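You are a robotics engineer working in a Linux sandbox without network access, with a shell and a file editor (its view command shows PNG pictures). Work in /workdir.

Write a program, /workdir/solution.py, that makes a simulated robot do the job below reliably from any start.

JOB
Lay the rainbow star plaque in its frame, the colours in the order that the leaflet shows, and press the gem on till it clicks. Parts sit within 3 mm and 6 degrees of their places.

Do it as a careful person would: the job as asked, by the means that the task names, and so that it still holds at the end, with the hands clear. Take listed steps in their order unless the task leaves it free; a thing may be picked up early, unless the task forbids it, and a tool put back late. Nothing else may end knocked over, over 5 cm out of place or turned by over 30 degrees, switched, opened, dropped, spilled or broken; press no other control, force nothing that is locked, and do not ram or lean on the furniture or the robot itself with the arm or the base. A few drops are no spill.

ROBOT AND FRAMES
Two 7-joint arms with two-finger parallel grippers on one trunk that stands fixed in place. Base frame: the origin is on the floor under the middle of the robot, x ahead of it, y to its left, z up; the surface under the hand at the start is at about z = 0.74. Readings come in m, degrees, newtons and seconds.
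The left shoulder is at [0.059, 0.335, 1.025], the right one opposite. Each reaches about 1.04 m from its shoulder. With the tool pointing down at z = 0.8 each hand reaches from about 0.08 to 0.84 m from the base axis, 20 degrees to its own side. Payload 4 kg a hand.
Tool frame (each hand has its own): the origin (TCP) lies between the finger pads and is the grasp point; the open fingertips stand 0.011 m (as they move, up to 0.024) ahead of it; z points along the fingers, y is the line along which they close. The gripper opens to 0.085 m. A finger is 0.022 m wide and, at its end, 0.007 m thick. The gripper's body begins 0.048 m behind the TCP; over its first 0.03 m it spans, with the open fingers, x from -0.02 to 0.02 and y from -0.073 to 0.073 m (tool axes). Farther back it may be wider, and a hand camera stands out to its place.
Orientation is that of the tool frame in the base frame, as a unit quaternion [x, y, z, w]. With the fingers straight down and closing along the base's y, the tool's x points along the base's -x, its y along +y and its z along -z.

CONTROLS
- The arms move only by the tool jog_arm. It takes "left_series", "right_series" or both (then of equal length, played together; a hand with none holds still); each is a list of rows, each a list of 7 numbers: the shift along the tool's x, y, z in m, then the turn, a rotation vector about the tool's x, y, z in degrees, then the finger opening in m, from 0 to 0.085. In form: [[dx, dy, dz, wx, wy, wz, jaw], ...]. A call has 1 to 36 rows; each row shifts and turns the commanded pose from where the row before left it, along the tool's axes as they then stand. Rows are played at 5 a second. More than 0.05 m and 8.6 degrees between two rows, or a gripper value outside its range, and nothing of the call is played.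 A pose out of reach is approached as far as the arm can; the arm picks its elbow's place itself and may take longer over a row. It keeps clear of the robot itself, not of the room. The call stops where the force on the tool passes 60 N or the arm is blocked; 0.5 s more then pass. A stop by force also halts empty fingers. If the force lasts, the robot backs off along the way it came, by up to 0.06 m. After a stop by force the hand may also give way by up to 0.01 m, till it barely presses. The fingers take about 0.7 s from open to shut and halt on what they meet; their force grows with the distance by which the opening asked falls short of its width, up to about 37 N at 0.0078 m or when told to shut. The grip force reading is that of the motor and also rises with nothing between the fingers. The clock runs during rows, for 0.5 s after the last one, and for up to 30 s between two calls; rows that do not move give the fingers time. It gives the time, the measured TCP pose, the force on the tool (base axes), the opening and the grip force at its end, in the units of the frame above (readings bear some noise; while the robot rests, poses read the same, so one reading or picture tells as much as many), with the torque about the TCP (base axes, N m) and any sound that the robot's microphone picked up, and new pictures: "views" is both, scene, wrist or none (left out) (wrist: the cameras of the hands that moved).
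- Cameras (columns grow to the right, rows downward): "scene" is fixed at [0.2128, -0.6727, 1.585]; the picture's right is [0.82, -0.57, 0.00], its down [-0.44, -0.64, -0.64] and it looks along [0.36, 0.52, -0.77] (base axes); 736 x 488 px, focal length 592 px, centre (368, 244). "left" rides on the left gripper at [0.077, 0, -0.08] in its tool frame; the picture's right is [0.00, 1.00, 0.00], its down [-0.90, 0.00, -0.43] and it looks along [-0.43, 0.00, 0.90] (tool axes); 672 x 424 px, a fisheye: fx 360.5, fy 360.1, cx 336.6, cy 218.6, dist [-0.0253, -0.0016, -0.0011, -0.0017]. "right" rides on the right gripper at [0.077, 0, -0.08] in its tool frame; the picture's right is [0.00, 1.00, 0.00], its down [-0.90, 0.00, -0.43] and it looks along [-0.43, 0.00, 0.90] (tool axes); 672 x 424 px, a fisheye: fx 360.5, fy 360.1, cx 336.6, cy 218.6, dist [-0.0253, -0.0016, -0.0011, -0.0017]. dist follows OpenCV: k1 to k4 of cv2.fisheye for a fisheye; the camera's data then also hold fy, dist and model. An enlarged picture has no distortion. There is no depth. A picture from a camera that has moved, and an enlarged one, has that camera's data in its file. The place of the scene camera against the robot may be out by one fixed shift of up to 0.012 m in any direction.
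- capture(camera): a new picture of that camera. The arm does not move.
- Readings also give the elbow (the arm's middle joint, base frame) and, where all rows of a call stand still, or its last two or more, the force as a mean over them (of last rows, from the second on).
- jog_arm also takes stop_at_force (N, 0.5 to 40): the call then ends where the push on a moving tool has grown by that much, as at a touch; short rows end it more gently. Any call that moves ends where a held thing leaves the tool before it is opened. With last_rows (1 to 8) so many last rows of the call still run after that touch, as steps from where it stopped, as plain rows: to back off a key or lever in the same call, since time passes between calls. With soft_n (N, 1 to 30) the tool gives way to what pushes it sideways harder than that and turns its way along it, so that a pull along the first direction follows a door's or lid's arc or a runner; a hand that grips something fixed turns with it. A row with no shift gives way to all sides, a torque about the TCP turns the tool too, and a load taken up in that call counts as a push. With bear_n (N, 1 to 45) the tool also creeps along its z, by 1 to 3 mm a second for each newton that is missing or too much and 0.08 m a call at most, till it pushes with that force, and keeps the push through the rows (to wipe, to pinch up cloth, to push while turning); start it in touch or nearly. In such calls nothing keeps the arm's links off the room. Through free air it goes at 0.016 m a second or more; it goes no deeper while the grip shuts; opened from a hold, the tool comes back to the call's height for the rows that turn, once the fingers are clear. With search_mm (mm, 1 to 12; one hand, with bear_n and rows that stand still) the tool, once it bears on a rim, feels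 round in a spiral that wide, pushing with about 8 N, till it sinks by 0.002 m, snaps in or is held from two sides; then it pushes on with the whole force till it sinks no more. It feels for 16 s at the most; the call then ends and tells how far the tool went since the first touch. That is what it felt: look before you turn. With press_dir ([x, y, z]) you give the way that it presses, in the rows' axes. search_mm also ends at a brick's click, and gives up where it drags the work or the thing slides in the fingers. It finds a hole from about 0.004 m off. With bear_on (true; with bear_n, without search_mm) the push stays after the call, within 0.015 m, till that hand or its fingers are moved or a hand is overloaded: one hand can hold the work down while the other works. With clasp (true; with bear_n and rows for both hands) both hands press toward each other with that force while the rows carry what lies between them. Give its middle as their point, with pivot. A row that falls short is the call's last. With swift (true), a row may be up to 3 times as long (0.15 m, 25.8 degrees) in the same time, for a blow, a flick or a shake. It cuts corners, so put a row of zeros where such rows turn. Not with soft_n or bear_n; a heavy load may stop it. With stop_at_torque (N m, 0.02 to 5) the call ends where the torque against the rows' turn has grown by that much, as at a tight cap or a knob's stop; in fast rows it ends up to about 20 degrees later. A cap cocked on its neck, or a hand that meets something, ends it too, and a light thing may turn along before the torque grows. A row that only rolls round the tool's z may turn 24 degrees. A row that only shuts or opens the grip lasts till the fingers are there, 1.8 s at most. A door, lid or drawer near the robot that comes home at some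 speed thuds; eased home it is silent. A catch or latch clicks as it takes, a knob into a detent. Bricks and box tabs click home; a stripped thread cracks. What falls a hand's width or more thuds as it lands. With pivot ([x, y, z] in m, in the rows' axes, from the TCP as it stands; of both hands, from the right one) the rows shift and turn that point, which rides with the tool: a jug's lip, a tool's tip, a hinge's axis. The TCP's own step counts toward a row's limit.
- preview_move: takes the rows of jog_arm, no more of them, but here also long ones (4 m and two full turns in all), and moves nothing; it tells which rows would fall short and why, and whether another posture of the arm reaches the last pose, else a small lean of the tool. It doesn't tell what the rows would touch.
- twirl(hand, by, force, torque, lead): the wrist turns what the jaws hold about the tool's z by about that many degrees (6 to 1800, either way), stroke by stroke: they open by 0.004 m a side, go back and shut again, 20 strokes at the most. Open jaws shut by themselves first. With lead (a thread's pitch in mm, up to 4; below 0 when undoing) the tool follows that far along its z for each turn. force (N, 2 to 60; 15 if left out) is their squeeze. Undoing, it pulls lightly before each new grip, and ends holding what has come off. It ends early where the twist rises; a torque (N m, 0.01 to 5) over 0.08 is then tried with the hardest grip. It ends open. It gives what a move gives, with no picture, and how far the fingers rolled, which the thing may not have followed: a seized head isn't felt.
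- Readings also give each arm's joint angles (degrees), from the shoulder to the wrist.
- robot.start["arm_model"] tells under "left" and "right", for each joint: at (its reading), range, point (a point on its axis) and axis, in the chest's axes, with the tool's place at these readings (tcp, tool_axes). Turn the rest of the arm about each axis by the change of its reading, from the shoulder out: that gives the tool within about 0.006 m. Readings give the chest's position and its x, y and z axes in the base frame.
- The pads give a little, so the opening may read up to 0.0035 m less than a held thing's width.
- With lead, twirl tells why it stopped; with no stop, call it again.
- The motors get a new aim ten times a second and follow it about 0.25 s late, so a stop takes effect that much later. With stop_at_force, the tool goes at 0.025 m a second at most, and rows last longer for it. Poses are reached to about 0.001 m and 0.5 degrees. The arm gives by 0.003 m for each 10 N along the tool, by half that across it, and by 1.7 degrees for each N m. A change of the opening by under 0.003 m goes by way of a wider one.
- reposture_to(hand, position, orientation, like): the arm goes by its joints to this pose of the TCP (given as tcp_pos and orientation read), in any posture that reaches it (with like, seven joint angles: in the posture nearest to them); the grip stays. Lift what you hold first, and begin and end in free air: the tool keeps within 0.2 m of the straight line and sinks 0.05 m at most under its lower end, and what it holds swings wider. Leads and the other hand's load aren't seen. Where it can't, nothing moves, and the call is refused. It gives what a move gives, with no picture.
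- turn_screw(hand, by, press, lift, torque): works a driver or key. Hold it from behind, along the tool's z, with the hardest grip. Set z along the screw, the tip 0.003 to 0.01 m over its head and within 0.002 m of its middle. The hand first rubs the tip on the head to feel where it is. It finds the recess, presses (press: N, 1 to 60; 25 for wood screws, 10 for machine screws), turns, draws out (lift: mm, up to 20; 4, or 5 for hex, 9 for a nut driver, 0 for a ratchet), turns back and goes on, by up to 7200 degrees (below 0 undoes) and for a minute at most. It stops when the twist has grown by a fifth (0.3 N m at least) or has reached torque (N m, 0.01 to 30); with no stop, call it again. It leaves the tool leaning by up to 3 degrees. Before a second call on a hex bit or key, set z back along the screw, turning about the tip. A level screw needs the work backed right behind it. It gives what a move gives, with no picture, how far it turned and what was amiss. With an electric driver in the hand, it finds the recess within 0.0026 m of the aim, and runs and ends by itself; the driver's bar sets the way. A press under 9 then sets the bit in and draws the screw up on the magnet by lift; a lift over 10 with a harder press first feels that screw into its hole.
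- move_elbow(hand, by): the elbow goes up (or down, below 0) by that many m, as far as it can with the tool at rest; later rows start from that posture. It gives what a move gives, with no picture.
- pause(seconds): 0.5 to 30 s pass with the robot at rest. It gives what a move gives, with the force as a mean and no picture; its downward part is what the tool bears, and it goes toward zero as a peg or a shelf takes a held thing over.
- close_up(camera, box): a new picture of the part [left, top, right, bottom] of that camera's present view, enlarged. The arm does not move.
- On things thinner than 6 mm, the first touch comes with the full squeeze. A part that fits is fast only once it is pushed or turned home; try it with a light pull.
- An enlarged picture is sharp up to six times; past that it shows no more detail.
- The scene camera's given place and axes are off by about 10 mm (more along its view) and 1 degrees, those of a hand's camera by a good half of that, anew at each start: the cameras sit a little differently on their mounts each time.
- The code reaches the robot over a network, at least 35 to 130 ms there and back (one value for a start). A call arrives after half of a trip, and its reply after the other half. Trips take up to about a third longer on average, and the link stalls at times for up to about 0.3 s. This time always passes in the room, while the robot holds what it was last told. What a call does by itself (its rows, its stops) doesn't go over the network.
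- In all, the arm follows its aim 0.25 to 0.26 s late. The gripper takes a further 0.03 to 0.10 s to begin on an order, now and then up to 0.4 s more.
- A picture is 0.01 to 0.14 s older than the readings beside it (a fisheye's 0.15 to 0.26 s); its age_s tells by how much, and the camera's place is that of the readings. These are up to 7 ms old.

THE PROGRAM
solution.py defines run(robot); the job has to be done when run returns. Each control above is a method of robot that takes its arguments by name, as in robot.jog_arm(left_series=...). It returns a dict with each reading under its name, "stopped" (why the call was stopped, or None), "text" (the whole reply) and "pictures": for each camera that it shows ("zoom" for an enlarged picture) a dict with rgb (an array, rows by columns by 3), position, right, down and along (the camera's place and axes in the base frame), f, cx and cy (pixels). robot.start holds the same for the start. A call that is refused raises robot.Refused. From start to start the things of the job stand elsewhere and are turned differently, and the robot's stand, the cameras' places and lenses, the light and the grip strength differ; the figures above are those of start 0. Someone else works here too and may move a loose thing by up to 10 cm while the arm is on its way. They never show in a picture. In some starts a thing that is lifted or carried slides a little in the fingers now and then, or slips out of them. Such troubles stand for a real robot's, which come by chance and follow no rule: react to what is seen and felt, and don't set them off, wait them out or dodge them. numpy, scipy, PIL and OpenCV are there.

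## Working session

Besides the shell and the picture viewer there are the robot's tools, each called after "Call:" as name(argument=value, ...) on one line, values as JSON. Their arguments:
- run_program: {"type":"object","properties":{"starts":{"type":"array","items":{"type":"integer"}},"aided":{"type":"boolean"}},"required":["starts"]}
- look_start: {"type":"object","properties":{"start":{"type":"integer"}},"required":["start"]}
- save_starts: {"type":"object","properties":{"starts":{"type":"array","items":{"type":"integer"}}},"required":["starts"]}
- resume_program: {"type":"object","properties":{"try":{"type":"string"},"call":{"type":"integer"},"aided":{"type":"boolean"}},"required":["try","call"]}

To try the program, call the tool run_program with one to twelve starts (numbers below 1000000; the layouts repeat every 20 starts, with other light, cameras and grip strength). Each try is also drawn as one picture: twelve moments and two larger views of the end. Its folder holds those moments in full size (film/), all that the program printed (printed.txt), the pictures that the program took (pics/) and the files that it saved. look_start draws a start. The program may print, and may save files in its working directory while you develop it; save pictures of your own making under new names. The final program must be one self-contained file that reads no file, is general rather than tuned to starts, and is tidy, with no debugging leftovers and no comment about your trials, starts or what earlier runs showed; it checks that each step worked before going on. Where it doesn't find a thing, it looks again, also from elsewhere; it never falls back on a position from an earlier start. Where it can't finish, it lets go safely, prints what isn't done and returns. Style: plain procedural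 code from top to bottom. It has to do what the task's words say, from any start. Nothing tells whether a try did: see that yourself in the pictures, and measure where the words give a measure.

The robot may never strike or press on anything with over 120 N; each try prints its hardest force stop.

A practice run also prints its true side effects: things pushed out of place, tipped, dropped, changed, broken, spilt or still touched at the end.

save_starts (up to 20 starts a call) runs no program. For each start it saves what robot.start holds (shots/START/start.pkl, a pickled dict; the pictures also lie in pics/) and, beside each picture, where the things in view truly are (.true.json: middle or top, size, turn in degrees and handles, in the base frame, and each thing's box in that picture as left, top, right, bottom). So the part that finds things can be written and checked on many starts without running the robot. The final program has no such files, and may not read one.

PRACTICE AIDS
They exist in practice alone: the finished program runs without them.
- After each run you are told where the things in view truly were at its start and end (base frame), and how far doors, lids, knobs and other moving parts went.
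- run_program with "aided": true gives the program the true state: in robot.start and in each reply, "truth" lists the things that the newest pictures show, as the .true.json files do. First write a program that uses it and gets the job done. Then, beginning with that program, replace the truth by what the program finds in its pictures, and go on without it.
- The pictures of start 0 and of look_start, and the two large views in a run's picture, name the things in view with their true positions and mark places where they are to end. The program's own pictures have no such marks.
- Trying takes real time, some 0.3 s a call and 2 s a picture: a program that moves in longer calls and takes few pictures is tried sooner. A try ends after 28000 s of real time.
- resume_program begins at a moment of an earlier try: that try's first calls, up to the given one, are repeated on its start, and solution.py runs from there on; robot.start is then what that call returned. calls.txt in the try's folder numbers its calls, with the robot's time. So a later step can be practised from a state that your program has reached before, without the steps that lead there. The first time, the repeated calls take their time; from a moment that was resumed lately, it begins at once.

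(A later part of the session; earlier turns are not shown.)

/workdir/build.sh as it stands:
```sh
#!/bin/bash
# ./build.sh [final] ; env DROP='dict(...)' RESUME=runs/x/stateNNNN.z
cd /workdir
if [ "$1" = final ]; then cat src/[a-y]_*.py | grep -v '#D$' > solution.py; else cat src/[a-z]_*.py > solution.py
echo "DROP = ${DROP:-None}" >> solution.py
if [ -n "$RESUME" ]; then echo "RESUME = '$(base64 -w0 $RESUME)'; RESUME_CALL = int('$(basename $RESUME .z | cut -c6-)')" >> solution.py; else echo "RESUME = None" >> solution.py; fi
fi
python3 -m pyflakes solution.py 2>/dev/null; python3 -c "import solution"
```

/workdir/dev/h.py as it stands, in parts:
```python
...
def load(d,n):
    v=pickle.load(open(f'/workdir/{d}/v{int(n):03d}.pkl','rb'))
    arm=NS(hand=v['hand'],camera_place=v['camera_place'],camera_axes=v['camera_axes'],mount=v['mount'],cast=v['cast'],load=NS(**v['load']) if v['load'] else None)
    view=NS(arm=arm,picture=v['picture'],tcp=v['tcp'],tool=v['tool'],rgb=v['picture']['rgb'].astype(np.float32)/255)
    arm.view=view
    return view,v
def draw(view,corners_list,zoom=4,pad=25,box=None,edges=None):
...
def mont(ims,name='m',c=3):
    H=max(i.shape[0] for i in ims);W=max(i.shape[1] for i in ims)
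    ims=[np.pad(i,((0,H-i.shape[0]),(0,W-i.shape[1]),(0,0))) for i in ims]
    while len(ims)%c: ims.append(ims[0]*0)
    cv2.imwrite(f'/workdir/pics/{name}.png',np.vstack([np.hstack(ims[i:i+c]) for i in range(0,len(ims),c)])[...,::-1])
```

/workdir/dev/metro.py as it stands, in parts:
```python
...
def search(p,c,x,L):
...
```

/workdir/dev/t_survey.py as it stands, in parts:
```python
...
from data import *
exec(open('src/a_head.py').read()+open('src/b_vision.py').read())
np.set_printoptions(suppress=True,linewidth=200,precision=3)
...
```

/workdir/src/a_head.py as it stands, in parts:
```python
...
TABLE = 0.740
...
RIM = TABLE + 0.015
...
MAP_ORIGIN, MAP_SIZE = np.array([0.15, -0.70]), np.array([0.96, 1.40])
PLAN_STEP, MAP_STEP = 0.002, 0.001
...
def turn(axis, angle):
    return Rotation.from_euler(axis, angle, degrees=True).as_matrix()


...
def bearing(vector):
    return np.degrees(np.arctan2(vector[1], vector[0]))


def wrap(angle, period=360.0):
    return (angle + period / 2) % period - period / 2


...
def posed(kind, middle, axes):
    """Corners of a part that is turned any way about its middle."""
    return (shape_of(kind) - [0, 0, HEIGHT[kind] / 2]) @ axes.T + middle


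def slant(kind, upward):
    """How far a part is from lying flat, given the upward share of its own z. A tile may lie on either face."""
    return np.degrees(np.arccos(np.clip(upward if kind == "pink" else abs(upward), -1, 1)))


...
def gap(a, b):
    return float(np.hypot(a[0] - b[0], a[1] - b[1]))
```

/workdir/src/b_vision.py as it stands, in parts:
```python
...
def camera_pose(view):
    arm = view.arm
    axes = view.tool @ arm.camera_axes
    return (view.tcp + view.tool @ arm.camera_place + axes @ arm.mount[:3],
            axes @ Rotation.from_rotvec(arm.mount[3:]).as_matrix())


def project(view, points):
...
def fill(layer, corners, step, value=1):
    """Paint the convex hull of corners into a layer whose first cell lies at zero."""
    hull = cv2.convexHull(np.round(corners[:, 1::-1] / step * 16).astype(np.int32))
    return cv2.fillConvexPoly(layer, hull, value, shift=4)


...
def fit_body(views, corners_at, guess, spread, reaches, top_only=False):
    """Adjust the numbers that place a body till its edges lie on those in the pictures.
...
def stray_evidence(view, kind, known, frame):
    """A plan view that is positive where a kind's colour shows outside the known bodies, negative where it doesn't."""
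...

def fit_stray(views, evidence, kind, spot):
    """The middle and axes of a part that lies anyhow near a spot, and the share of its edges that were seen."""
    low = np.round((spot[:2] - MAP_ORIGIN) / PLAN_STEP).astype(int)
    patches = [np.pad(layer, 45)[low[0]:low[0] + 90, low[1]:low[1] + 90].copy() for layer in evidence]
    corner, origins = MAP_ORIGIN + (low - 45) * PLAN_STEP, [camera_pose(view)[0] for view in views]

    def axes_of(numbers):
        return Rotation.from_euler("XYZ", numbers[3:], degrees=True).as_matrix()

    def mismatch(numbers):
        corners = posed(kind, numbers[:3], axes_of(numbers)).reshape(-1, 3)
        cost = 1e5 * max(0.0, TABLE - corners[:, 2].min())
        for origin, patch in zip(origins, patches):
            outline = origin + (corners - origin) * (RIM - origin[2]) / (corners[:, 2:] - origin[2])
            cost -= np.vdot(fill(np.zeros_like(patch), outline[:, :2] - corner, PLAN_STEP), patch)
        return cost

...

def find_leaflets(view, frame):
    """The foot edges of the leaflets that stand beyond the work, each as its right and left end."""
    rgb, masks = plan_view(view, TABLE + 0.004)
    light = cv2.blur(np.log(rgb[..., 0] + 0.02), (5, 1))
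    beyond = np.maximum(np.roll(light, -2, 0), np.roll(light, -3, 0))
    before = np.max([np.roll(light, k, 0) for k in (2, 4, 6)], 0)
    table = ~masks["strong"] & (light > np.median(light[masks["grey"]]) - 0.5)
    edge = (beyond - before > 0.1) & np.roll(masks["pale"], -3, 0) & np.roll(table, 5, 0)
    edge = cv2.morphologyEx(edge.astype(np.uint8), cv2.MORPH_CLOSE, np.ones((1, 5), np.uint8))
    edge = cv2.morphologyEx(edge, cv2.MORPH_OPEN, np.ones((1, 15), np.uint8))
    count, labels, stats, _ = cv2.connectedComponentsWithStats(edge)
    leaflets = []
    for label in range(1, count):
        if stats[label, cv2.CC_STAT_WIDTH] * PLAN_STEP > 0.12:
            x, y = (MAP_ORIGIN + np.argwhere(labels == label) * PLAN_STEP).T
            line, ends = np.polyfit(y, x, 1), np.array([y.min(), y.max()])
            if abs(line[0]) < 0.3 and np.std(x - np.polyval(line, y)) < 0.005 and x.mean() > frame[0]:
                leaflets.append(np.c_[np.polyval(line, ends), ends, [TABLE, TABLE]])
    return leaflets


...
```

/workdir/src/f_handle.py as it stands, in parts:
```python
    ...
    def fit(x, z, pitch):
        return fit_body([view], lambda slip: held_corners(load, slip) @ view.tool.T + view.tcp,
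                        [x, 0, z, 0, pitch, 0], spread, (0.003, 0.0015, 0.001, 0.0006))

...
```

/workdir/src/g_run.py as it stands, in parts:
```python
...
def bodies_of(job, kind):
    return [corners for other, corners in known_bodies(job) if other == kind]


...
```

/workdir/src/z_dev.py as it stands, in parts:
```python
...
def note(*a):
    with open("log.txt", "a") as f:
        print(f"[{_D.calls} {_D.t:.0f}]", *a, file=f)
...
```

```bash
cd /workdir && nproc && grep -h "stray " runs/013_*/log.txt runs/015_*/log.txt | cut -c1-200 | awk 'NR<=80'; python3 - <<'E'
import pickle
v=pickle.load(open('/workdir/runs/015_start16/v035.pkl','rb'))
print(v['truth'][:3])
E
```

```text
2
[44 202] stray white [0.5   0.028 0.755] [0.513 0.002 0.759] -79 68 0.25 TRUE low  [0.402, -0.033, 0.746] yaw 4.0 tilt 0
[73 302] stray white [ 0.575 -0.099  0.755] [ 0.6   -0.075  0.755] -8 66 0.42 TRUE low  [0.668, -0.006, 0.756] yaw 69.0 tilt 180
[78 329] stray white [0.559 0.09  0.755] [0.579 0.091 0.757] 18 72 0.36 TRUE low  [0.658, 0.054, 0.756] yaw -51.0 tilt 0
[81 346] stray white [0.696 0.056 0.755] [0.72  0.03  0.781] -89 50 0.29 TRUE low  [0.668, -0.006, 0.756] yaw 69.0 tilt 180
[108 438] stray white [ 0.575 -0.101  0.755] [ 0.602 -0.074  0.761] 51 65 0.22 TRUE low  [0.621, -0.047, 0.756] yaw 9.0 tilt 0
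[127 509] stray white [0.577 0.127 0.755] [0.6   0.105 0.761] 22 70 0.27 TRUE low  [0.657, 0.051, 0.756] yaw -50.0 tilt 0
[132 536] stray white [ 0.554 -0.084  0.755] [ 0.532 -0.058  0.773] -46 82 0.22 TRUE low  [0.621, -0.047, 0.756] yaw 9.0 tilt 0
[135 552] stray white [ 0.506 -0.017  0.755] [ 0.504 -0.02   0.749] -13 5 0.16 TRUE low  [0.45, -0.02, 0.746] yaw -42.0 tilt 0
[162 634] stray white [0.563 0.09  0.755] [0.544 0.066 0.759] 63 63 0.2 TRUE low  [0.564, -0.028, 0.756] yaw -50.0 tilt 0
[202 756] stray white [ 0.572 -0.101  0.755] [ 0.597 -0.073  0.77 ] -46 57 0.25 TRUE low  [0.619, -0.046, 0.756] yaw 11.0 tilt 0
[207 784] stray white [0.556 0.089 0.755] [0.581 0.069 0.762] 35 52 0.26 TRUE low  [0.595, 0.072, 0.756] yaw -169.0 tilt 0
[212 811] stray white [ 0.572 -0.101  0.755] [ 0.59  -0.074  0.777] -30 67 0.3 TRUE low  [0.619, -0.046, 0.756] yaw 11.0 tilt 0
[215 828] stray white [ 0.563 -0.028  0.755] [ 0.565 -0.028  0.757] -50 2 0.69 TRUE low  [0.564, -0.027, 0.756] yaw -49.0 tilt 0
[230 879] stray white [0.718 0.011 0.755] [0.746 0.012 0.779] 40 49 0.29 TRUE low  [0.664, -0.007, 0.756] yaw 71.0 tilt 180
[233 895] stray white [ 0.571 -0.074  0.755] [ 0.599 -0.053  0.757] 45 69 0.3 TRUE low  [0.619, -0.046, 0.756] yaw 11.0 tilt 0
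[236 913] stray white [ 0.45  -0.039  0.746] [ 0.451 -0.04   0.746] -43 1 0.83 TRUE low  [0.45, -0.039, 0.746] yaw -43.0 tilt 0
[298 1083] stray white [0.499 0.017 0.755] [0.526 0.022 0.759] 32 56 0.2 TRUE low  [0.55, 0.032, 0.756] yaw -109.0 tilt 180
[301 1103] stray yellow [0.656 0.005 0.755] [0.638 0.006 0.781] 30 1 0.78 TRUE tall [0.638, 0.006, 0.781] yaw 30.0 tilt 0
[316 1149] stray white [0.705 0.033 0.755] [0.717 0.007 0.783] -78 73 0.28 TRUE low  [0.664, -0.008, 0.756] yaw 71.0 tilt 180
[319 1166] stray white [ 0.511 -0.011  0.755] [ 0.512 -0.012  0.75 ] 32 4 0.2 TRUE low  [0.562, -0.028, 0.756] yaw -49.0 tilt 0
[322 1183] stray white [0.581 0.102 0.755] [0.598 0.078 0.759] 28 46 0.3 TRUE low  [0.595, 0.071, 0.756] yaw -169.0 tilt 0
[349 1274] stray white [0.709 0.016 0.755] [0.724 0.01  0.776] -25 46 0.25 TRUE low  [0.664, -0.008, 0.756] yaw 71.0 tilt 180
[354 1300] stray white [0.508 0.068 0.755] [0.534 0.039 0.76 ] -43 54 0.23 TRUE low  [0.55, 0.032, 0.756] yaw -109.0 tilt 180
[357 1315] stray green [0.62  0.044 0.755] [0.615 0.044 0.768] 10 16 0.8 TRUE tall [0.615, 0.044, 0.768] yaw 10.0 tilt 15
[372 1360] stray white [0.704 0.033 0.755] [0.719 0.007 0.797] -84 48 0.28 TRUE low  [0.664, -0.008, 0.756] yaw 71.0 tilt 180
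[375 1377] stray white [ 0.511 -0.01   0.755] [ 0.51  -0.012  0.749] 26 6 0.18 TRUE low  [0.561, -0.028, 0.756] yaw -49.0 tilt 0
[378 1393] stray white [0.582 0.103 0.755] [0.591 0.076 0.756] 26 62 0.47 TRUE low  [0.594, 0.071, 0.756] yaw -169.0 tilt 0
[378 1393] MISHAP the fingers can't get at the stray white part
[385 1432] stray white [ 0.569 -0.102  0.755] [ 0.588 -0.075  0.769] -46 66 0.34 TRUE low  [0.619, -0.047, 0.756] yaw 11.0 tilt 0
[390 1459] stray white [0.556 0.088 0.755] [0.584 0.068 0.758] 36 45 0.29 TRUE low  [0.594, 0.071, 0.756] yaw -169.0 tilt 0
[393 1475] stray white [ 0.511 -0.011  0.755] [ 0.51  -0.013  0.748] 23 3 0.22 TRUE low  [0.561, -0.028, 0.756] yaw -49.0 tilt 0
[445 1628] stray white [ 0.571 -0.102  0.755] [ 0.598 -0.074  0.76 ] 46 68 0.26 TRUE low  [0.619, -0.048, 0.756] yaw 11.0 tilt 0
[450 1656] stray white [0.556 0.087 0.755] [0.584 0.068 0.761] 30 68 0.3 TRUE low  [0.596, 0.07, 0.756] yaw -169.0 tilt 0
[464 1709] stray white [ 0.569 -0.103  0.755] [ 0.596 -0.074  0.76 ] 49 68 0.3 TRUE low  [0.619, -0.048, 0.756] yaw 11.0 tilt 0
[469 1736] stray white [0.556 0.086 0.755] [0.585 0.066 0.76 ] 27 40 0.32 TRUE low  [0.596, 0.07, 0.756] yaw -169.0 tilt 0
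[472 1753] stray white [0.693 0.049 0.755] [0.719 0.021 0.772] -71 43 0.25 TRUE low  [0.665, -0.009, 0.756] yaw 71.0 tilt 180
[475 1770] stray pink [ 0.66  -0.009  0.755] [ 0.656 -0.01   0.776] -85 42 0.7 TRUE cent [0.655, -0.01, 0.776] yaw -68.0 tilt 36
[491 1830] stray white [ 0.57  -0.102  0.755] [ 0.595 -0.077  0.771] -47 64 0.35 TRUE low  [0.619, -0.048, 0.756] yaw 11.0 tilt 0
[505 1887] stray white [ 0.57  -0.102  0.755] [ 0.594 -0.078  0.771] -54 63 0.26 TRUE low  [0.619, -0.048, 0.756] yaw 11.0 tilt 0
[519 1946] stray white [ 0.57  -0.102  0.755] [ 0.595 -0.077  0.771] -50 66 0.31 TRUE low  [0.619, -0.048, 0.756] yaw 11.0 tilt 0
[533 2003] stray white [ 0.571 -0.098  0.755] [ 0.595 -0.072  0.77 ] -47 53 0.36 TRUE low  [0.619, -0.048, 0.756] yaw 11.0 tilt 0
[545 2060] stray white [ 0.57  -0.102  0.755] [ 0.593 -0.077  0.761] -13 69 0.36 TRUE low  [0.619, -0.048, 0.756] yaw 11.0 tilt 0
[557 2115] stray white [ 0.571 -0.101  0.755] [ 0.595 -0.075  0.77 ] -36 52 0.31 TRUE low  [0.619, -0.048, 0.756] yaw 11.0 tilt 0
[561 2138] stray white [0.557 0.087 0.755] [0.581 0.065 0.757] 25 59 0.56 TRUE low  [0.596, 0.07, 0.756] yaw -169.0 tilt 0
[561 2138] MISHAP the fingers can't get at the stray white part
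[568 2171] stray white [ 0.572 -0.103  0.755] [ 0.597 -0.076  0.761] 46 67 0.23 TRUE low  [0.619, -0.048, 0.756] yaw 11.0 tilt 0
[572 2192] stray white [0.557 0.088 0.755] [0.583 0.069 0.759] 37 59 0.45 TRUE low  [0.596, 0.07, 0.756] yaw -169.0 tilt 0
[582 2230] stray white [ 0.572 -0.103  0.755] [ 0.598 -0.076  0.76 ] 52 65 0.24 TRUE low  [0.619, -0.048, 0.756] yaw 11.0 tilt 0
[586 2252] stray white [0.556 0.087 0.755] [0.587 0.067 0.761] -11 65 0.47 TRUE low  [0.596, 0.07, 0.756] yaw -169.0 tilt 0
[586 2252] MISHAP the fingers can't get at the stray white part
[593 2285] stray white [ 0.57  -0.102  0.755] [ 0.596 -0.076  0.757] -83 71 0.34 TRUE low  [0.619, -0.048, 0.756] yaw 11.0 tilt 0
[597 2308] stray white [0.556 0.087 0.755] [0.585 0.067 0.762] 25 45 0.33 TRUE low  [0.596, 0.07, 0.756] yaw -169.0 tilt 0
[611 2349] stray white [ 0.572 -0.1    0.755] [ 0.598 -0.075  0.76 ] 49 66 0.33 TRUE low  [0.619, -0.048, 0.756] yaw 11.0 tilt 0
[615 2372] stray white [0.557 0.087 0.755] [0.579 0.07  0.759] -33 65 0.48 TRUE low  [0.596, 0.07, 0.756] yaw -169.0 tilt 0
[615 2372] MISHAP the fingers can't get at the stray white part
[622 2407] stray white [ 0.572 -0.1    0.755] [ 0.598 -0.073  0.76 ] 45 70 0.34 TRUE low  [0.619, -0.048, 0.756] yaw 11.0 tilt 0
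[626 2430] stray white [0.557 0.087 0.755] [0.582 0.066 0.757] 25 59 0.58 TRUE low  [0.596, 0.07, 0.756] yaw -169.0 tilt 0
[626 2430] MISHAP the fingers can't get at the stray white part
[633 2464] stray white [ 0.572 -0.102  0.755] [ 0.597 -0.076  0.76 ] 49 67 0.25 TRUE low  [0.619, -0.048, 0.756] yaw 11.0 tilt 0
[637 2487] stray white [0.556 0.087 0.755] [0.582 0.068 0.759] 38 59 0.51 TRUE low  [0.596, 0.07, 0.756] yaw -169.0 tilt 0
[637 2487] MISHAP the fingers can't get at the stray white part
[644 2522] stray white [ 0.571 -0.102  0.755] [ 0.598 -0.076  0.761] 49 64 0.29 TRUE low  [0.619, -0.048, 0.756] yaw 11.0 tilt 0
[648 2545] stray white [0.557 0.088 0.755] [0.583 0.069 0.76 ] 37 59 0.45 TRUE low  [0.596, 0.07, 0.756] yaw -169.0 tilt 0
[32 179] stray white [ 0.703 -0.1    0.755] [ 0.722 -0.079  0.777] 76 55 0.24 TRUE tall [0.649, -0.249, 0.75] yaw -110.0 tilt 0
[35 196] stray white [ 0.504 -0.068  0.755] [ 0.505 -0.088  0.759] 96 68 0.21 TRUE low  [0.446, -0.156, 0.746] yaw -108.0 tilt 0
[38 213] stray white [0.654 0.021 0.755] [0.665 0.014 0.767] 10 84 0.36 TRUE tall [0.669, 0.164, 0.75] yaw 23.0 tilt 0
[61 292] stray white [0.573 0.044 0.755] [0.597 0.026 0.756] -7 80 0.36 TRUE low  [0.659, -0.027, 0.756] yaw 120.0 tilt 0
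[64 310] stray white [ 0.549 -0.131  0.755] [ 0.537 -0.106  0.758] -71 66 0.38 TRUE cent [0.556, -0.246, 0.748] yaw 77.0 tilt 0
[104 427] stray white [0.576 0.042 0.755] [0.602 0.022 0.756] -11 77 0.4 TRUE low  [0.624, -0.039, 0.767] yaw 82.0 tilt 90
[107 444] stray white [ 0.549 -0.134  0.755] [ 0.575 -0.116  0.762] -14 63 0.37 TRUE low  [0.61, -0.122, 0.756] yaw -179.0 tilt 0
[110 461] stray white [ 0.626 -0.042  0.755] [ 0.624 -0.039  0.767] 83 90 0.77 TRUE low  [0.624, -0.039, 0.767] yaw 82.0 tilt 90
[51 211] stray white [ 0.661 -0.026  0.755] [ 0.65  -0.028  0.769] -96 1 0.77 TRUE low  [0.65, -0.028, 0.769] yaw -96.0 tilt 0
[70 269] stray white [ 0.663 -0.025  0.755] [ 0.659 -0.027  0.756] -60 5 0.71 TRUE low  [0.66, -0.027, 0.756] yaw -60.0 tilt 0
[99 359] stray white [ 0.561 -0.079  0.755] [ 0.56  -0.079  0.761] 58 24 0.52 TRUE low  [0.562, -0.078, 0.759] yaw 54.0 tilt 6
[112 409] stray white [ 0.586 -0.046  0.755] [ 0.584 -0.049  0.758] 63 22 0.53 TRUE low  [0.586, -0.046, 0.756] yaw 61.0 tilt 0
[112 409] MISHAP the fingers can't get at the stray white part
[121 454] stray white [ 0.586 -0.047  0.755] [ 0.584 -0.048  0.759] 64 25 0.54 TRUE low  [0.586, -0.046, 0.756] yaw 61.0 tilt 0
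[121 454] MISHAP the fingers can't get at the stray white part
[130 498] stray white [ 0.585 -0.046  0.755] [ 0.584 -0.049  0.757] 64 25 0.55 TRUE low  [0.586, -0.046, 0.756] yaw 61.0 tilt 0
[130 498] MISHAP the fingers can't get at the stray white part
[{'name': 'plaque frame', 'centre': [0.609, -0.057, 0.759], 'size': [0.188, 0.163, 0.038], 'yaw': -89.0, 'tilt': 0, 'foot_top_z': [0.74, 0.778]}, {'name': 'low diamond tile', 'centre': [0.661, -0.026, 0.756], 'size': [0.062, 0.039, 0.013], 'yaw': -59.0, 'tilt': 0, 'foot_top_z': [0.75, 0.763]}, {'name': 'tall diamond tile', 'centre': [0.609, 0.253, 0.75], 'size': [0.062, 0.039, 0.021], 'yaw': 176.0, 'tilt': 0, 'foot_top_z': [0.74, 0.761]}]
```

```bash
cd /workdir && cat > dev/strays.py <<'E'
from h import *
import re,glob
S.note=lambda *a:None
def cases(pattern='01[35]_*', kinds=None):
    out=[]
    for d in sorted(glob.glob('/workdir/runs/'+pattern)):
        views=[]
        for l in open(d+'/log.txt'):
            m=re.search(r'VIEW(\d+)',l)
            if m: views.append((int(m.group(1)),int(l[1:].split()[0])))
            m=re.match(r'\[(\d+) \d+\] stray (\w+) \[([^\]]*)\]',l)
            if m and (kinds is None or m.group(2) in kinds):
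                spot=np.array([float(x) for x in m.group(3).split()])
                ns=[n for n,c in views[-3:]]
                vs=[load(d[9:],n) for n in ns]
                tr=[t for t in vs[-1][1]['truth'] if ('low' if m.group(2)=='white' else 'cent' if m.group(2)=='pink' else 'tall') in t['name']]
                if not tr: continue
                t=min(tr,key=lambda t:S.gap(t['centre'],spot))
                out.append(NS(d=d[14:],call=int(m.group(1)),kind=m.group(2),spot=spot,ns=ns,vs=vs,t=t,dist=S.gap(t['centre'],spot)))
    return out
def job_of(v):
    return NS(frame=v['frame'],slots=[NS(**s) for s in v['slots']],parts=[],leaflets=v['leaflets'])
if __name__=='__main__':
    for c in cases():
        if c.dist<.022: print(c.d,c.call,c.kind,c.ns,c.t['centre'],c.t['yaw'],c.t['tilt'],round(c.dist,3))
E
cd dev && python3 strays.py | awk '{k=$1" "$3" "$7" "$8" "$9; if(!(k in s)){s[k]=1; print}}'
```

```text
013_start13 215 white [89, 90, 91] [0.564, -0.027, 0.756] -49.0 0 0.001
013_start13 236 white [100, 101, 102] [0.45, -0.039, 0.746] -43.0 0 0.0
013_start13 301 yellow [119, 120, 121] [0.638, 0.006, 0.781] 30.0 0 0.018
013_start13 357 green [145, 146, 147] [0.615, 0.044, 0.768] 10.0 15 0.005
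013_start13 475 pink [200, 201, 202] [0.655, -0.01, 0.776] -68.0 36 0.005
013_start16 110 white [55, 56, 57] [0.624, -0.039, 0.767] 82.0 90 0.004
015_start16 51 white [21, 22, 23] [0.66, -0.027, 0.756] -60.0 0 0.001
015_start16 99 white [35, 36, 37] [0.562, -0.078, 0.759] 54.0 6 0.001
015_start16 112 white [41, 42, 43] [0.586, -0.046, 0.756] 61.0 0 0.0
015_start16 154 white [67, 68, 69] [0.673, -0.071, 0.756] -121.0 0 0.001
015_start16 181 white [77, 78, 79] [0.674, -0.011, 0.756] -61.0 0 0.003
015_start16 378 white [180, 181, 182] [0.665, -0.076, 0.756] -121.0 0 0.004
015_start17 36 white [18, 19, 20] [0.622, 0.006, 0.756] 147.0 0 0.0
015_start17 82 white [29, 30, 31] [0.694, -0.01, 0.756] -161.0 0 0.004
015_start17 130 white [40, 41, 42] [0.653, -0.051, 0.761] 109.0 14 0.004
015_start17 174 white [51, 52, 53] [0.676, 0.046, 0.756] 102.0 0 0.003
015_start17 261 white [78, 79, 80] [0.645, -0.008, 0.764] -68.0 15 0.004
015_start17 314 red [94, 95, 96] [0.678, 0.06, 0.769] -129.0 42 0.011
015_start17 387 yellow [111, 112, 113] [0.64, 0.009, 0.767] -102.0 31 0.004
015_start17 431 green [122, 123, 124] [0.659, -0.016, 0.781] -81.0 0 0.016
015_start17 520 white [145, 146, 147] [0.717, 0.051, 0.756] -62.0 0 0.009
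```

```bash
cd /workdir/dev && cat > t_fs.py <<'E'
from strays import *
import sys,time
from scipy.spatial.transform import Rotation
want={('015_start16',112),('015_start17',174),('015_start17',261)}
ims=[]
for c in cases('015_*',['white']):
    if (c.d,c.call) not in want: continue
    views=[v for v,_ in c.vs]; job=job_of(c.vs[-1][1])
    ev=[S.stray_evidence(v,'white',S.bodies_of(job,'white'),job.frame) for v in views]
    m,a,sh=S.fit_stray(views,ev,'white',c.spot)
    print(c.d,c.call,m,S.slant('white',a[2,2]),sh,c.t, job.frame)
    for v,e in zip(views,ev):
        px=S.project(v,np.array(c.t['centre'])).astype(int)
        box=(max(px[0]-70,0),max(px[1]-70,0),px[0]+70,px[1]+70)
        ims.append(draw(v,[S.posed('white',m,a)],zoom=2,box=box))
    for v,e in zip(views,ev):
        low=np.round((np.array(c.t['centre'][:2])-S.MAP_ORIGIN)/S.PLAN_STEP).astype(int)
        p=e[low[0]-28:low[0]+28,low[1]-28:low[1]+28][::-1,::-1]
        ims.append(cv2.resize(np.dstack([(p*127+127).astype(np.uint8)]*3),None,fx=5,fy=5,interpolation=cv2.INTER_NEAREST))
mont(ims,c=6)
E
python3 t_fs.py
```

```text
015_start16 112 [ 0.584 -0.048  0.758] 22.312822189438727 0.5374592833876222 {'name': 'low diamond tile', 'centre': [0.586, -0.046, 0.756], 'size': [0.062, 0.039, 0.013], 'yaw': 61.0, 'tilt': 0, 'foot_top_z': [0.75, 0.763]} [ 0.614 -0.051  0.74   0.223]
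015_start17 174 [0.676 0.046 0.756] 1.0144374787080037 0.6433823529411765 {'name': 'low diamond tile', 'centre': [0.676, 0.046, 0.756], 'size': [0.062, 0.039, 0.013], 'yaw': 102.0, 'tilt': 0, 'foot_top_z': [0.75, 0.763]} [ 0.666  0.018  0.74  -1.123]
015_start17 261 [ 0.644 -0.006  0.769] 33.8180653468345 0.4673913043478261 {'name': 'low diamond tile', 'centre': [0.645, -0.008, 0.764], 'size': [0.062, 0.039, 0.013], 'yaw': -68.0, 'tilt': 15, 'foot_top_z': [0.749, 0.779]} [ 0.663  0.019  0.74  -1.811]
```

View /workdir/pics/m.png

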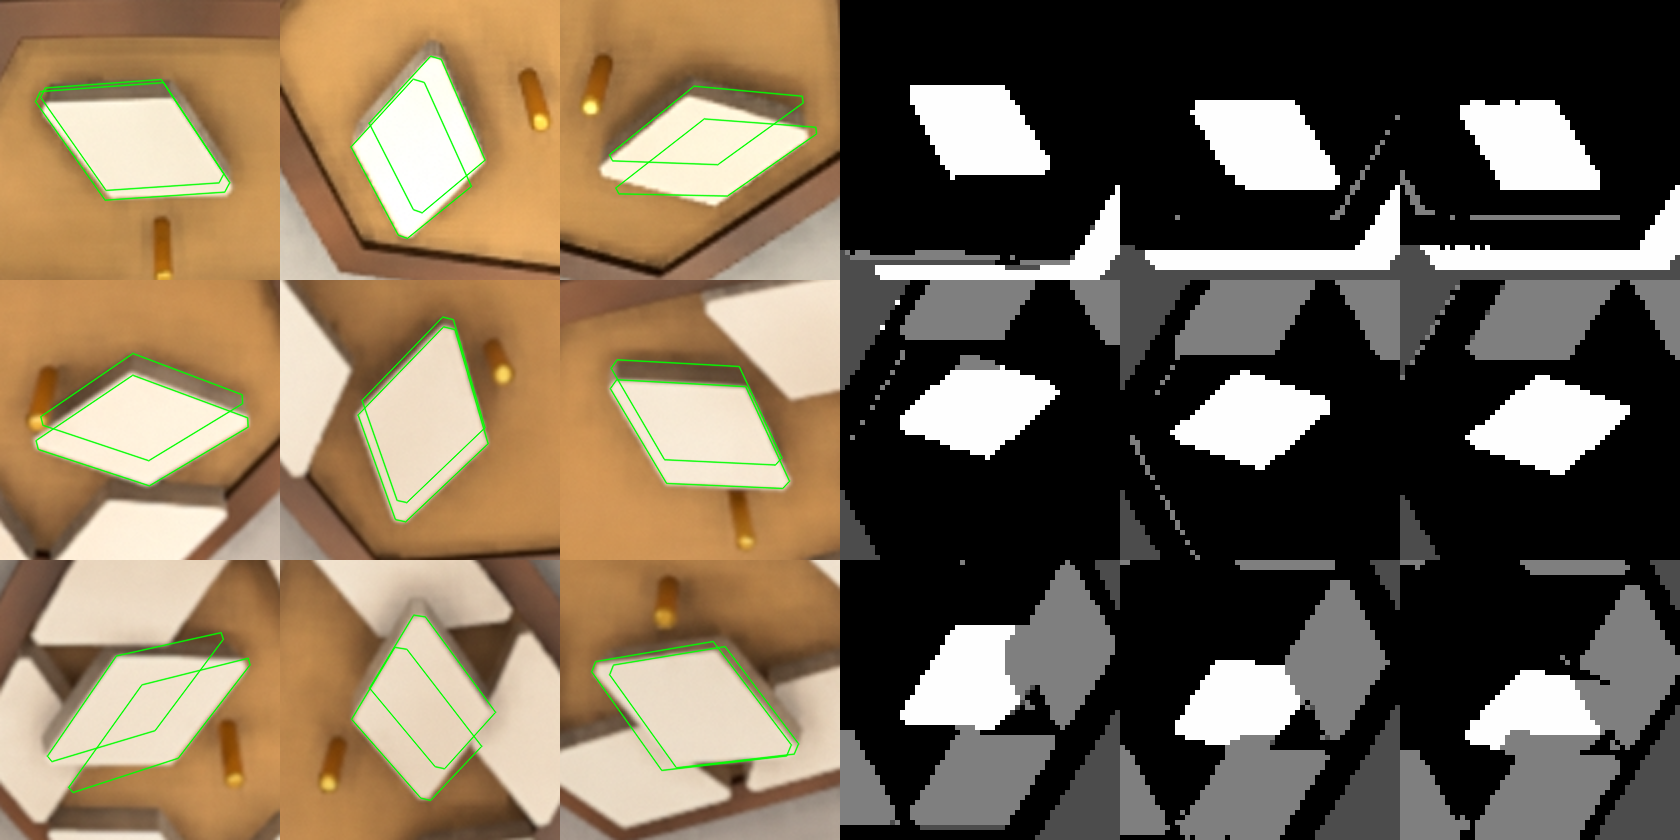

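```bash
cd /workdir && python3 - <<'E'
p='src/b_vision.py'; s=open(p).read()
old=s[s.index("    def mismatch(numbers):\n        corners = posed(kind"):s.index("def find_leaflets")]
new='''    def mismatch(numbers, rings):
        corners = posed(kind, numbers[:3], axes_of(numbers))
        cost, corners = 1e5 * max(0.0, TABLE - corners[..., 2].min()), corners[:rings].reshape(-1, 3)
        for origin, patch in zip(origins, patches):
            outline = origin + (corners - origin) * (RIM - origin[2]) / (corners[:, 2:] - origin[2])
            cost -= np.vdot(fill(np.zeros_like(patch), outline[:, :2] - corner, PLAN_STEP), patch)
        return cost

    # Of a white tile that lies nearly flat only the upper face looks white.
    bounds = [(spot[0] - 0.025, spot[0] + 0.025), (spot[1] - 0.025, spot[1] + 0.025), (TABLE + 0.005, TABLE + 0.05)]
    trials = [(45, 1 if kind == "white" else 3)] * 2 + [(45, 3), (100, 3), (180 if kind == "pink" else 100, 3)]
    fits = []
    for seed, (lean, rings) in enumerate(trials):
        guess = differential_evolution(mismatch, bounds + [(-lean, lean)] * 2 + [(-100, 100)], (rings,), seed=seed,
                                       popsize=10, maxiter=70, tol=0.003, polish=False).x
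        numbers, share = fit_body(views, lambda numbers: posed(kind, numbers[:3], axes_of(numbers)), guess,
                                  [0.004] * 3 + [12] * 3, (0.004, 0.003, 0.002, 0.001, 0.001))
        fits.append((share - mismatch(numbers, 3) / 3000, share, numbers))
        note("  fit", numbers, round(share, 2), round(fits[-1][0], 2))  #D
    _, share, numbers = max(fits, key=lambda fit: fit[0])
    axes = axes_of(numbers)
    return numbers[:3], axes * [1, -1, -1] if kind != "pink" and axes[2, 2] < 0 else axes, share


'''
s=s.replace(old,new); open(p,'w').write(s)
E
./build.sh && cd dev && cat > t_fs2.py <<'E'
from strays import *
import sys,time
seen=set()
fits=[]
S.note=lambda *a: fits.append(a[2:])
for c in cases():
    key=(c.d,c.kind,tuple(c.t['centre']))
    if c.dist>.022 or key in seen: continue
    seen.add(key)
    views=[v for v,_ in c.vs]; job=job_of(c.vs[-1][1]); fits.clear(); t=time.time()
    ev=[S.stray_evidence(v,c.kind,S.bodies_of(job,c.kind),job.frame) for v in views]
    m,a,sh=S.fit_stray(views,ev,c.kind,c.spot)
    print(c.d,c.call,c.kind,((m-c.t['centre'])*1000).round(1),round(S.wrap(S.bearing(a[:,0])-c.t['yaw'],180)),round(S.slant(c.kind,a[2,2])),c.t['tilt'],round(sh,2),[(float(a),float(b)) for a,b in fits],round(time.time()-t),flush=True)
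E
python3 t_fs2.py
```

```text
013_start13 215 white [ 0.5 -0.8  1. ] -1 2 0 0.69 [(0.69, 0.9800000190734863), (0.69, 0.9800000190734863), (0.51, 0.8100000023841858), (0.5, 0.800000011920929), (0.51, 0.8100000023841858)] 5
013_start13 236 white [ 0.7 -0.7  0.2] 0 1 0 0.83 [(0.83, 1.05), (0.83, 1.05), (0.49, 0.63), (0.83, 1.05), (0.83, 1.05)] 5
013_start13 301 yellow [-0.4  0.5  0.2] 0 1 0 0.78 [(0.78, 1.350000023841858), (0.78, 1.350000023841858), (0.78, 1.350000023841858), (0.78, 1.350000023841858), (0.78, 1.350000023841858)] 4
013_start13 357 green [ 0.3 -0.4 -0.3] 0 16 15 0.8 [(0.8, 1.2300000190734863), (0.8, 1.2300000190734863), (0.8, 1.2300000190734863), (0.8, 1.2300000190734863), (0.8, 1.2300000190734863)] 5
013_start13 475 pink [ 1.6  1.  -1.1] 0 78 36 0.57 [(0.45, 0.5600000023841858), (0.5, 0.6000000238418579), (0.51, 0.6000000238418579), (0.57, 0.6700000166893005), (0.52, 0.6299999952316284)] 8
013_start16 110 white [-0.4  0.1  0.1] 1 89 90 0.76 [(0.42, 0.46000000834465027), (0.4, 0.4399999976158142), (0.37, 0.4399999976158142), (0.76, 0.8700000047683716), (0.39, 0.4699999988079071)] 6
015_start16 51 white [-10.1  -0.9  12.7] -36 1 0 0.77 [(0.76, 1.190000057220459), (0.77, 1.2000000476837158), (0.76, 1.190000057220459), (0.41, 0.800000011920929), (0.77, 1.2000000476837158)] 5
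015_start16 99 white [-0.1 -0.2 -0.5] 0 5 6 0.69 [(0.69, 1.0199999809265137), (0.69, 1.0199999809265137), (0.52, 0.8600000143051147), (0.52, 0.8500000238418579), (0.52, 0.8600000143051147)] 6
015_start16 112 white [-0.6 -0.1  0.2] -1 2 0 0.72 [(0.72, 1.0099999904632568), (0.72, 1.0099999904632568), (0.53, 0.8199999928474426), (0.52, 0.8100000023841858), (0.49, 0.7900000214576721)] 5
015_start16 154 white [-0.1  0.3  0.2] 0 3 0 0.68 [(0.68, 0.9900000095367432), (0.68, 0.9900000095367432), (0.5, 0.800000011920929), (0.68, 0.9900000095367432), (0.68, 0.9900000095367432)] 6
015_start16 181 white [0.  0.  0.3] 0 4 0 0.67 [(0.67, 0.9599999785423279), (0.67, 0.9599999785423279), (0.59, 0.8799999952316284), (0.59, 0.8799999952316284), (0.66, 0.949999988079071)] 5
015_start16 378 white [ 0.  -0.1  0.3] 0 2 0 0.77 [(0.77, 1.0800000429153442), (0.77, 1.0800000429153442), (0.55, 0.8600000143051147), (0.54, 0.8500000238418579), (0.76, 1.0700000524520874)] 5
015_start17 36 white [-0.3 -0.3  0.5] -1 1 0 0.69 [(0.69, 0.9900000095367432), (0.69, 0.9900000095367432), (0.69, 0.9900000095367432), (0.69, 0.9900000095367432), (0.69, 0.9900000095367432)] 5
015_start17 82 white [-0.1 -0.3  1.2] 0 2 0 0.76 [(0.76, 1.059999942779541), (0.76, 1.059999942779541), (0.76, 1.059999942779541), (0.76, 1.059999942779541), (0.76, 1.059999942779541)] 4
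015_start17 130 white [-0.1 -0.4  0.1] 0 12 14 0.72 [(0.72, 1.059999942779541), (0.72, 1.059999942779541), (0.72, 1.059999942779541), (0.72, 1.059999942779541), (0.72, 1.059999942779541)] 4
015_start17 174 white [-0.3 -0.4  0.5] -1 1 0 0.64 [(0.64, 0.9300000071525574), (0.64, 0.9300000071525574), (0.52, 0.8100000023841858), (0.64, 0.9300000071525574), (0.52, 0.800000011920929)] 6
015_start17 261 white [ 0.1  0.3 -0.1] -1 15 15 0.7 [(0.7, 0.9399999976158142), (0.7, 0.9399999976158142), (0.66, 0.8999999761581421), (0.45, 0.6899999976158142), (0.43, 0.6700000166893005)] 6
015_start17 314 red [ 0.5  0.2 -0.2] -1 42 42 0.79 [(0.79, 1.25), (0.79, 1.25), (0.79, 1.25), (0.79, 1.25), (0.79, 1.25)] 4
015_start17 387 yellow [-0.1  0.4  0.4] -1 29 31 0.81 [(0.81, 1.309999942779541), (0.81, 1.309999942779541), (0.81, 1.309999942779541), (0.81, 1.309999942779541), (0.81, 1.309999942779541)] 3
015_start17 431 green [0.5 0.2 0.5] -1 1 0 0.79 [(0.79, 1.25), (0.79, 1.25), (0.79, 1.25), (0.79, 1.25), (0.79, 1.25)] 5
015_start17 520 white [-0.3  0.1  2.5] 0 8 0 0.63 [(0.63, 0.8899999856948853), (0.63, 0.8899999856948853), (0.59, 0.8500000238418579), (0.63, 0.8899999856948853), (0.63, 0.8899999856948853)] 5
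```

```bash
cd /workdir/dev && cat > t_fg.py <<'E'
from strays import *
import sys,time,itertools
from scipy.spatial.transform import Rotation
ims=[]
for c in cases('013_*',['pink']):
    views=[v for v,_ in c.vs]; job=job_of(c.vs[-1][1])
    ev=[S.stray_evidence(v,'pink',S.bodies_of(job,'pink'),job.frame) for v in views]
    m,a,sh=S.fit_stray(views,ev,'pink',c.spot)
    print(c.d,c.call,m,S.slant('pink',a[2,2]),sh,c.t, job.frame)
    res=[]
    t=time.time()
    for lean,az in [(0,0),(180,0)]+[(l,z) for l in (45,90,135) for z in range(0,360,45)]:
        R0=S.turn('z',az)@S.turn('y',lean)
        n,s=S.fit_body(views,lambda n:S.posed('pink',n[:3],R0@Rotation.from_rotvec([n[3],n[4],0],degrees=True).as_matrix()),np.r_[m,0,0],[.003]*3+[15]*2,(0.003,0.002,0.001,0.001))
        R=R0@Rotation.from_rotvec([n[3],n[4],0],degrees=True).as_matrix()
        res.append((s,n[:3],R))
    print(time.time()-t)
    res.sort(key=lambda r:-r[0])
    for s,mm,R in res[:10]: print(round(s,2),mm,R[:,2],S.slant('pink',R[2,2]).round())
    for mm,aa in ((m,a),res[0][1:]):
      for v,e in zip(views,ev):
        px=S.project(v,np.array(c.t['centre'])).astype(int)
        box=(max(px[0]-40,0),max(px[1]-40,0),px[0]+40,px[1]+40)
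        ims.append(draw(v,[S.posed('pink',mm,aa)],zoom=4,box=box))
    for v in views:
        px=S.project(v,np.array(c.t['centre'])).astype(int)
        ims.append(cv2.resize(v.picture['rgb'][px[1]-40:px[1]+40,px[0]-40:px[0]+40],None,fx=4,fy=4,interpolation=cv2.INTER_CUBIC))
mont(ims,c=3)
E
python3 t_fg.py
```

```text
013_start13 475 [ 0.657 -0.009  0.775] 77.80476017081203 0.565625 {'name': 'centre gem', 'centre': [0.655, -0.01, 0.776], 'size': [0.026, 0.026, 0.016], 'yaw': -68.0, 'tilt': 36, 'foot_top_z': [0.759, 0.792]} [ 0.608  0.01   0.74  11.281]
7.463302373886108
0.73 [ 0.656 -0.01   0.776] [0.659 0.036 0.751] 41.0
0.55 [ 0.655 -0.009  0.776] [0.162 0.621 0.767] 40.0
0.53 [ 0.656 -0.011  0.774] [ 0.686 -0.134 -0.715] 136.0
0.52 [ 0.656 -0.012  0.776] [ 0.589 -0.515  0.623] 51.0
0.49 [ 0.656 -0.009  0.776] [0.568 0.534 0.626] 51.0
0.48 [ 0.657 -0.01   0.776] [-0.524 -0.589  0.615] 52.0
0.47 [ 0.656 -0.01   0.775] [ 0.331 -0.524 -0.785] 142.0
0.47 [ 0.657 -0.01   0.777] [-0.779 -0.092 -0.62 ] 128.0
0.47 [ 0.655 -0.009  0.773] [ 0.308  0.412 -0.858] 149.0
0.46 [ 0.655 -0.009  0.777] [-0.246  0.596  0.764] 40.0
```

View /workdir/pics/m.png

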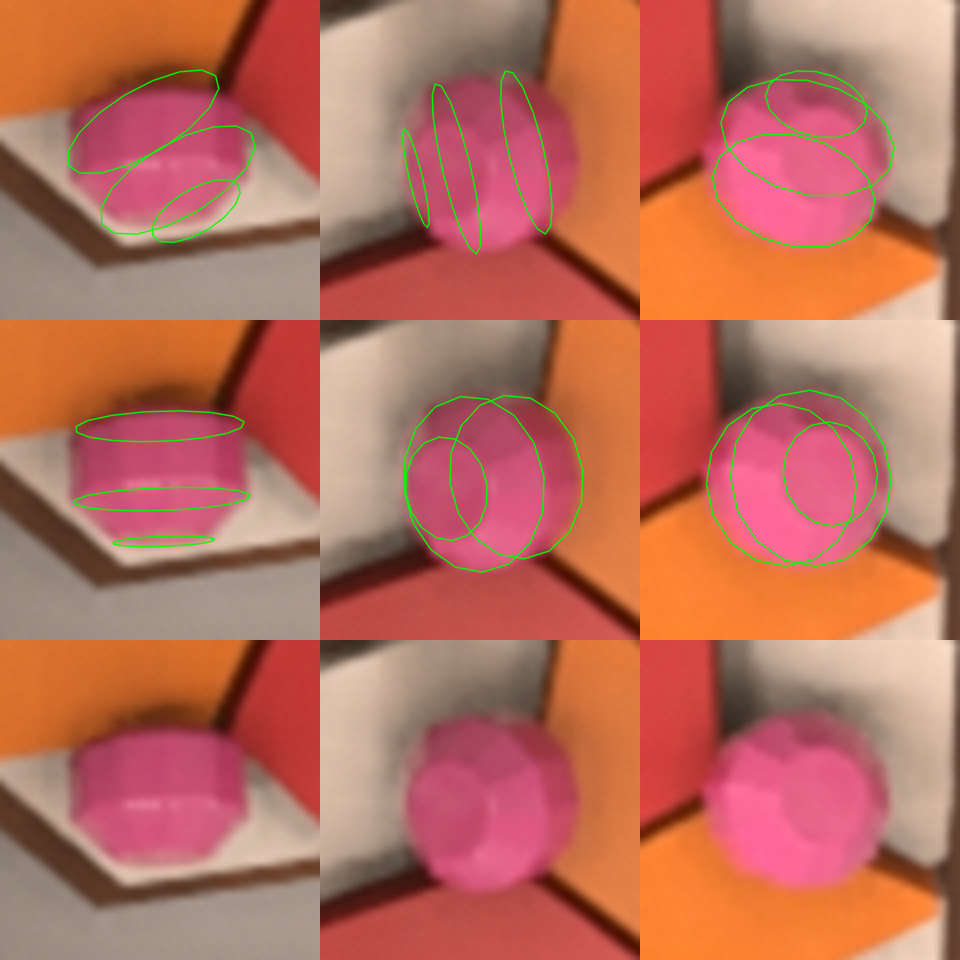

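```bash
cd /workdir && python3 - <<'E'
p='src/b_vision.py'; s=open(p).read()
old=s[s.index("def fit_stray("):s.index("def find_leaflets")]
new='''def fit_loose(views, kind, middle, axes):
    """Fit a part that may be turned any way. Returns its middle, its axes and the share of its edges seen."""

    def turned(numbers):
        return Rotation.from_rotvec(numbers[3:], degrees=True).as_matrix() @ axes

    numbers, share = fit_body(views, lambda numbers: posed(kind, numbers[:3], turned(numbers)), np.r_[middle, 0, 0, 0],
                              [0.004] * 3 + [12] * 3, (0.004, 0.003, 0.002, 0.001, 0.001))
    return numbers[:3], turned(numbers), share


def fit_stray(views, evidence, kind, spot):
    """The middle and axes of a part that lies anyhow near a spot, and the share of its edges that were seen."""
    low = np.round((spot[:2] - MAP_ORIGIN) / PLAN_STEP).astype(int)
    patches = [np.pad(layer, 45)[low[0]:low[0] + 90, low[1]:low[1] + 90].copy() for layer in evidence]
    corner, origins = MAP_ORIGIN + (low - 45) * PLAN_STEP, [camera_pose(view)[0] for view in views]

    def mismatch(middle, axes, rings=None):
        corners = posed(kind, middle, axes)
        cost, corners = 1e5 * max(0.0, TABLE - corners[..., 2].min()), corners[:rings].reshape(-1, 3)
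        for origin, patch in zip(origins, patches):
            outline = origin + (corners - origin) * (RIM - origin[2]) / (corners[:, 2:] - origin[2])
            cost -= np.vdot(fill(np.zeros_like(patch), outline[:, :2] - corner, PLAN_STEP), patch)
        return cost

    def unpacked(numbers):
        return numbers[:3], Rotation.from_euler("XYZ", numbers[3:], degrees=True).as_matrix()

    def search(seed, lean, rings=None):
        bounds = [*(spot[:2, None] + [-0.025, 0.025]), (TABLE + 0.005, TABLE + 0.05), *[(-lean, lean)] * 2, (-100, 100)]
        return unpacked(differential_evolution(lambda numbers: mismatch(*unpacked(numbers), rings), bounds, seed=seed,
                                               popsize=10, maxiter=70, tol=0.003, polish=False).x)

    starts = [search(0, 45), search(1, 100), search(2, 100)]
    if kind == "white":
        # While it lies nearly flat, only its upper face looks white.
        starts += [search(3, 45, rings=1), search(4, 45, rings=1)]
    if kind == "pink":
        # The gem's outline tells little of how it leans.
        leans = [(0, 0), (0, 180), *itertools.product(range(0, 360, 30), (30, 60, 90, 120, 150))]
        starts += [(starts[0][0], turn("z", side) @ turn("y", lean)) for side, lean in leans]
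    fits = [fit_loose(views, kind, *start) for start in starts]
    note("  fits", sorted(round(fit[2], 2) for fit in fits)[-6:])  #D
    middle, axes, share = max(fits, key=lambda fit: fit[2] - mismatch(*fit[:2]) / 3000)
    return middle, axes * [1, -1, -1] if kind != "pink" and axes[2, 2] < 0 else axes, share


'''
s=s.replace(old,new); open(p,'w').write(s)
E
./build.sh && cd dev && sed -i 's/fits.append(a\[2:\])/fits.append(a[1])/; s/\[(float(a),float(b)) for a,b in fits\]/fits/' t_fs2.py && python3 t_fs2.py
```

```text
013_start13 215 white [ 0.5 -0.8  1. ] -1 2 0 0.69 [[0.51, 0.69, 0.69, 0.69, 0.69]] 5
013_start13 236 white [ 0.7 -0.7  0.2] 0 1 0 0.83 [[0.54, 0.83, 0.83, 0.83, 0.83]] 5
013_start13 301 yellow [-0.4  0.5  0.2] 0 1 0 0.78 [[0.78, 0.78, 0.78]] 2
013_start13 357 green [ 0.3 -0.4 -0.3] 0 16 15 0.8 [[0.8, 0.8, 0.8]] 2
013_start13 475 pink [ 0.6 -0.1 -0.4] 21 41 36 0.75 [[0.59, 0.62, 0.71, 0.71, 0.74, 0.75]] 27
013_start16 110 white [-0.4  0.1  0.1] 1 90 90 0.78 [[0.36, 0.37, 0.41, 0.78, 0.78]] 7
015_start16 51 white [-10.1  -0.9  12.7] -36 1 0 0.77 [[0.49, 0.5, 0.76, 0.77, 0.77]] 5
015_start16 99 white [-0.1 -0.2 -0.5] 0 5 6 0.69 [[0.52, 0.52, 0.54, 0.69, 0.69]] 5
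015_start16 112 white [-0.6 -0.1  0.2] -1 2 0 0.72 [[0.53, 0.53, 0.55, 0.72, 0.72]] 4
015_start16 154 white [-0.1  0.3  0.2] 0 3 0 0.68 [[0.51, 0.68, 0.68, 0.68, 0.68]] 5
015_start16 181 white [0.  0.  0.3] 0 4 0 0.67 [[0.59, 0.59, 0.66, 0.66, 0.67]] 5
015_start16 378 white [ 0.  -0.1  0.3] 0 2 0 0.77 [[0.53, 0.54, 0.54, 0.77, 0.77]] 5
015_start17 36 white [-0.3 -0.3  0.5] -1 1 0 0.69 [[0.69, 0.69, 0.69, 0.69, 0.69]] 4
015_start17 82 white [-0.1 -0.3  1.2] 0 2 0 0.76 [[0.76, 0.76, 0.76, 0.76, 0.76]] 5
015_start17 130 white [-0.1 -0.4  0.1] 0 12 14 0.72 [[0.38, 0.72, 0.72, 0.72, 0.72]] 5
015_start17 174 white [-0.3 -0.4  0.5] -1 1 0 0.64 [[0.52, 0.52, 0.52, 0.64, 0.64]] 6
015_start17 261 white [ 0.1  0.3 -0.1] -1 15 15 0.7 [[0.43, 0.46, 0.47, 0.7, 0.7]] 6
015_start17 314 red [ 0.5  0.2 -0.2] -1 42 42 0.79 [[0.79, 0.79, 0.79]] 3
015_start17 387 yellow [-0.1  0.4  0.4] -1 29 31 0.81 [[0.81, 0.81, 0.81]] 3
015_start17 431 green [0.5 0.2 0.5] -1 1 0 0.79 [[0.79, 0.79, 0.79]] 3
015_start17 520 white [-0.3  0.1  2.5] 0 8 0 0.63 [[0.44, 0.44, 0.63, 0.63, 0.63]] 6
```

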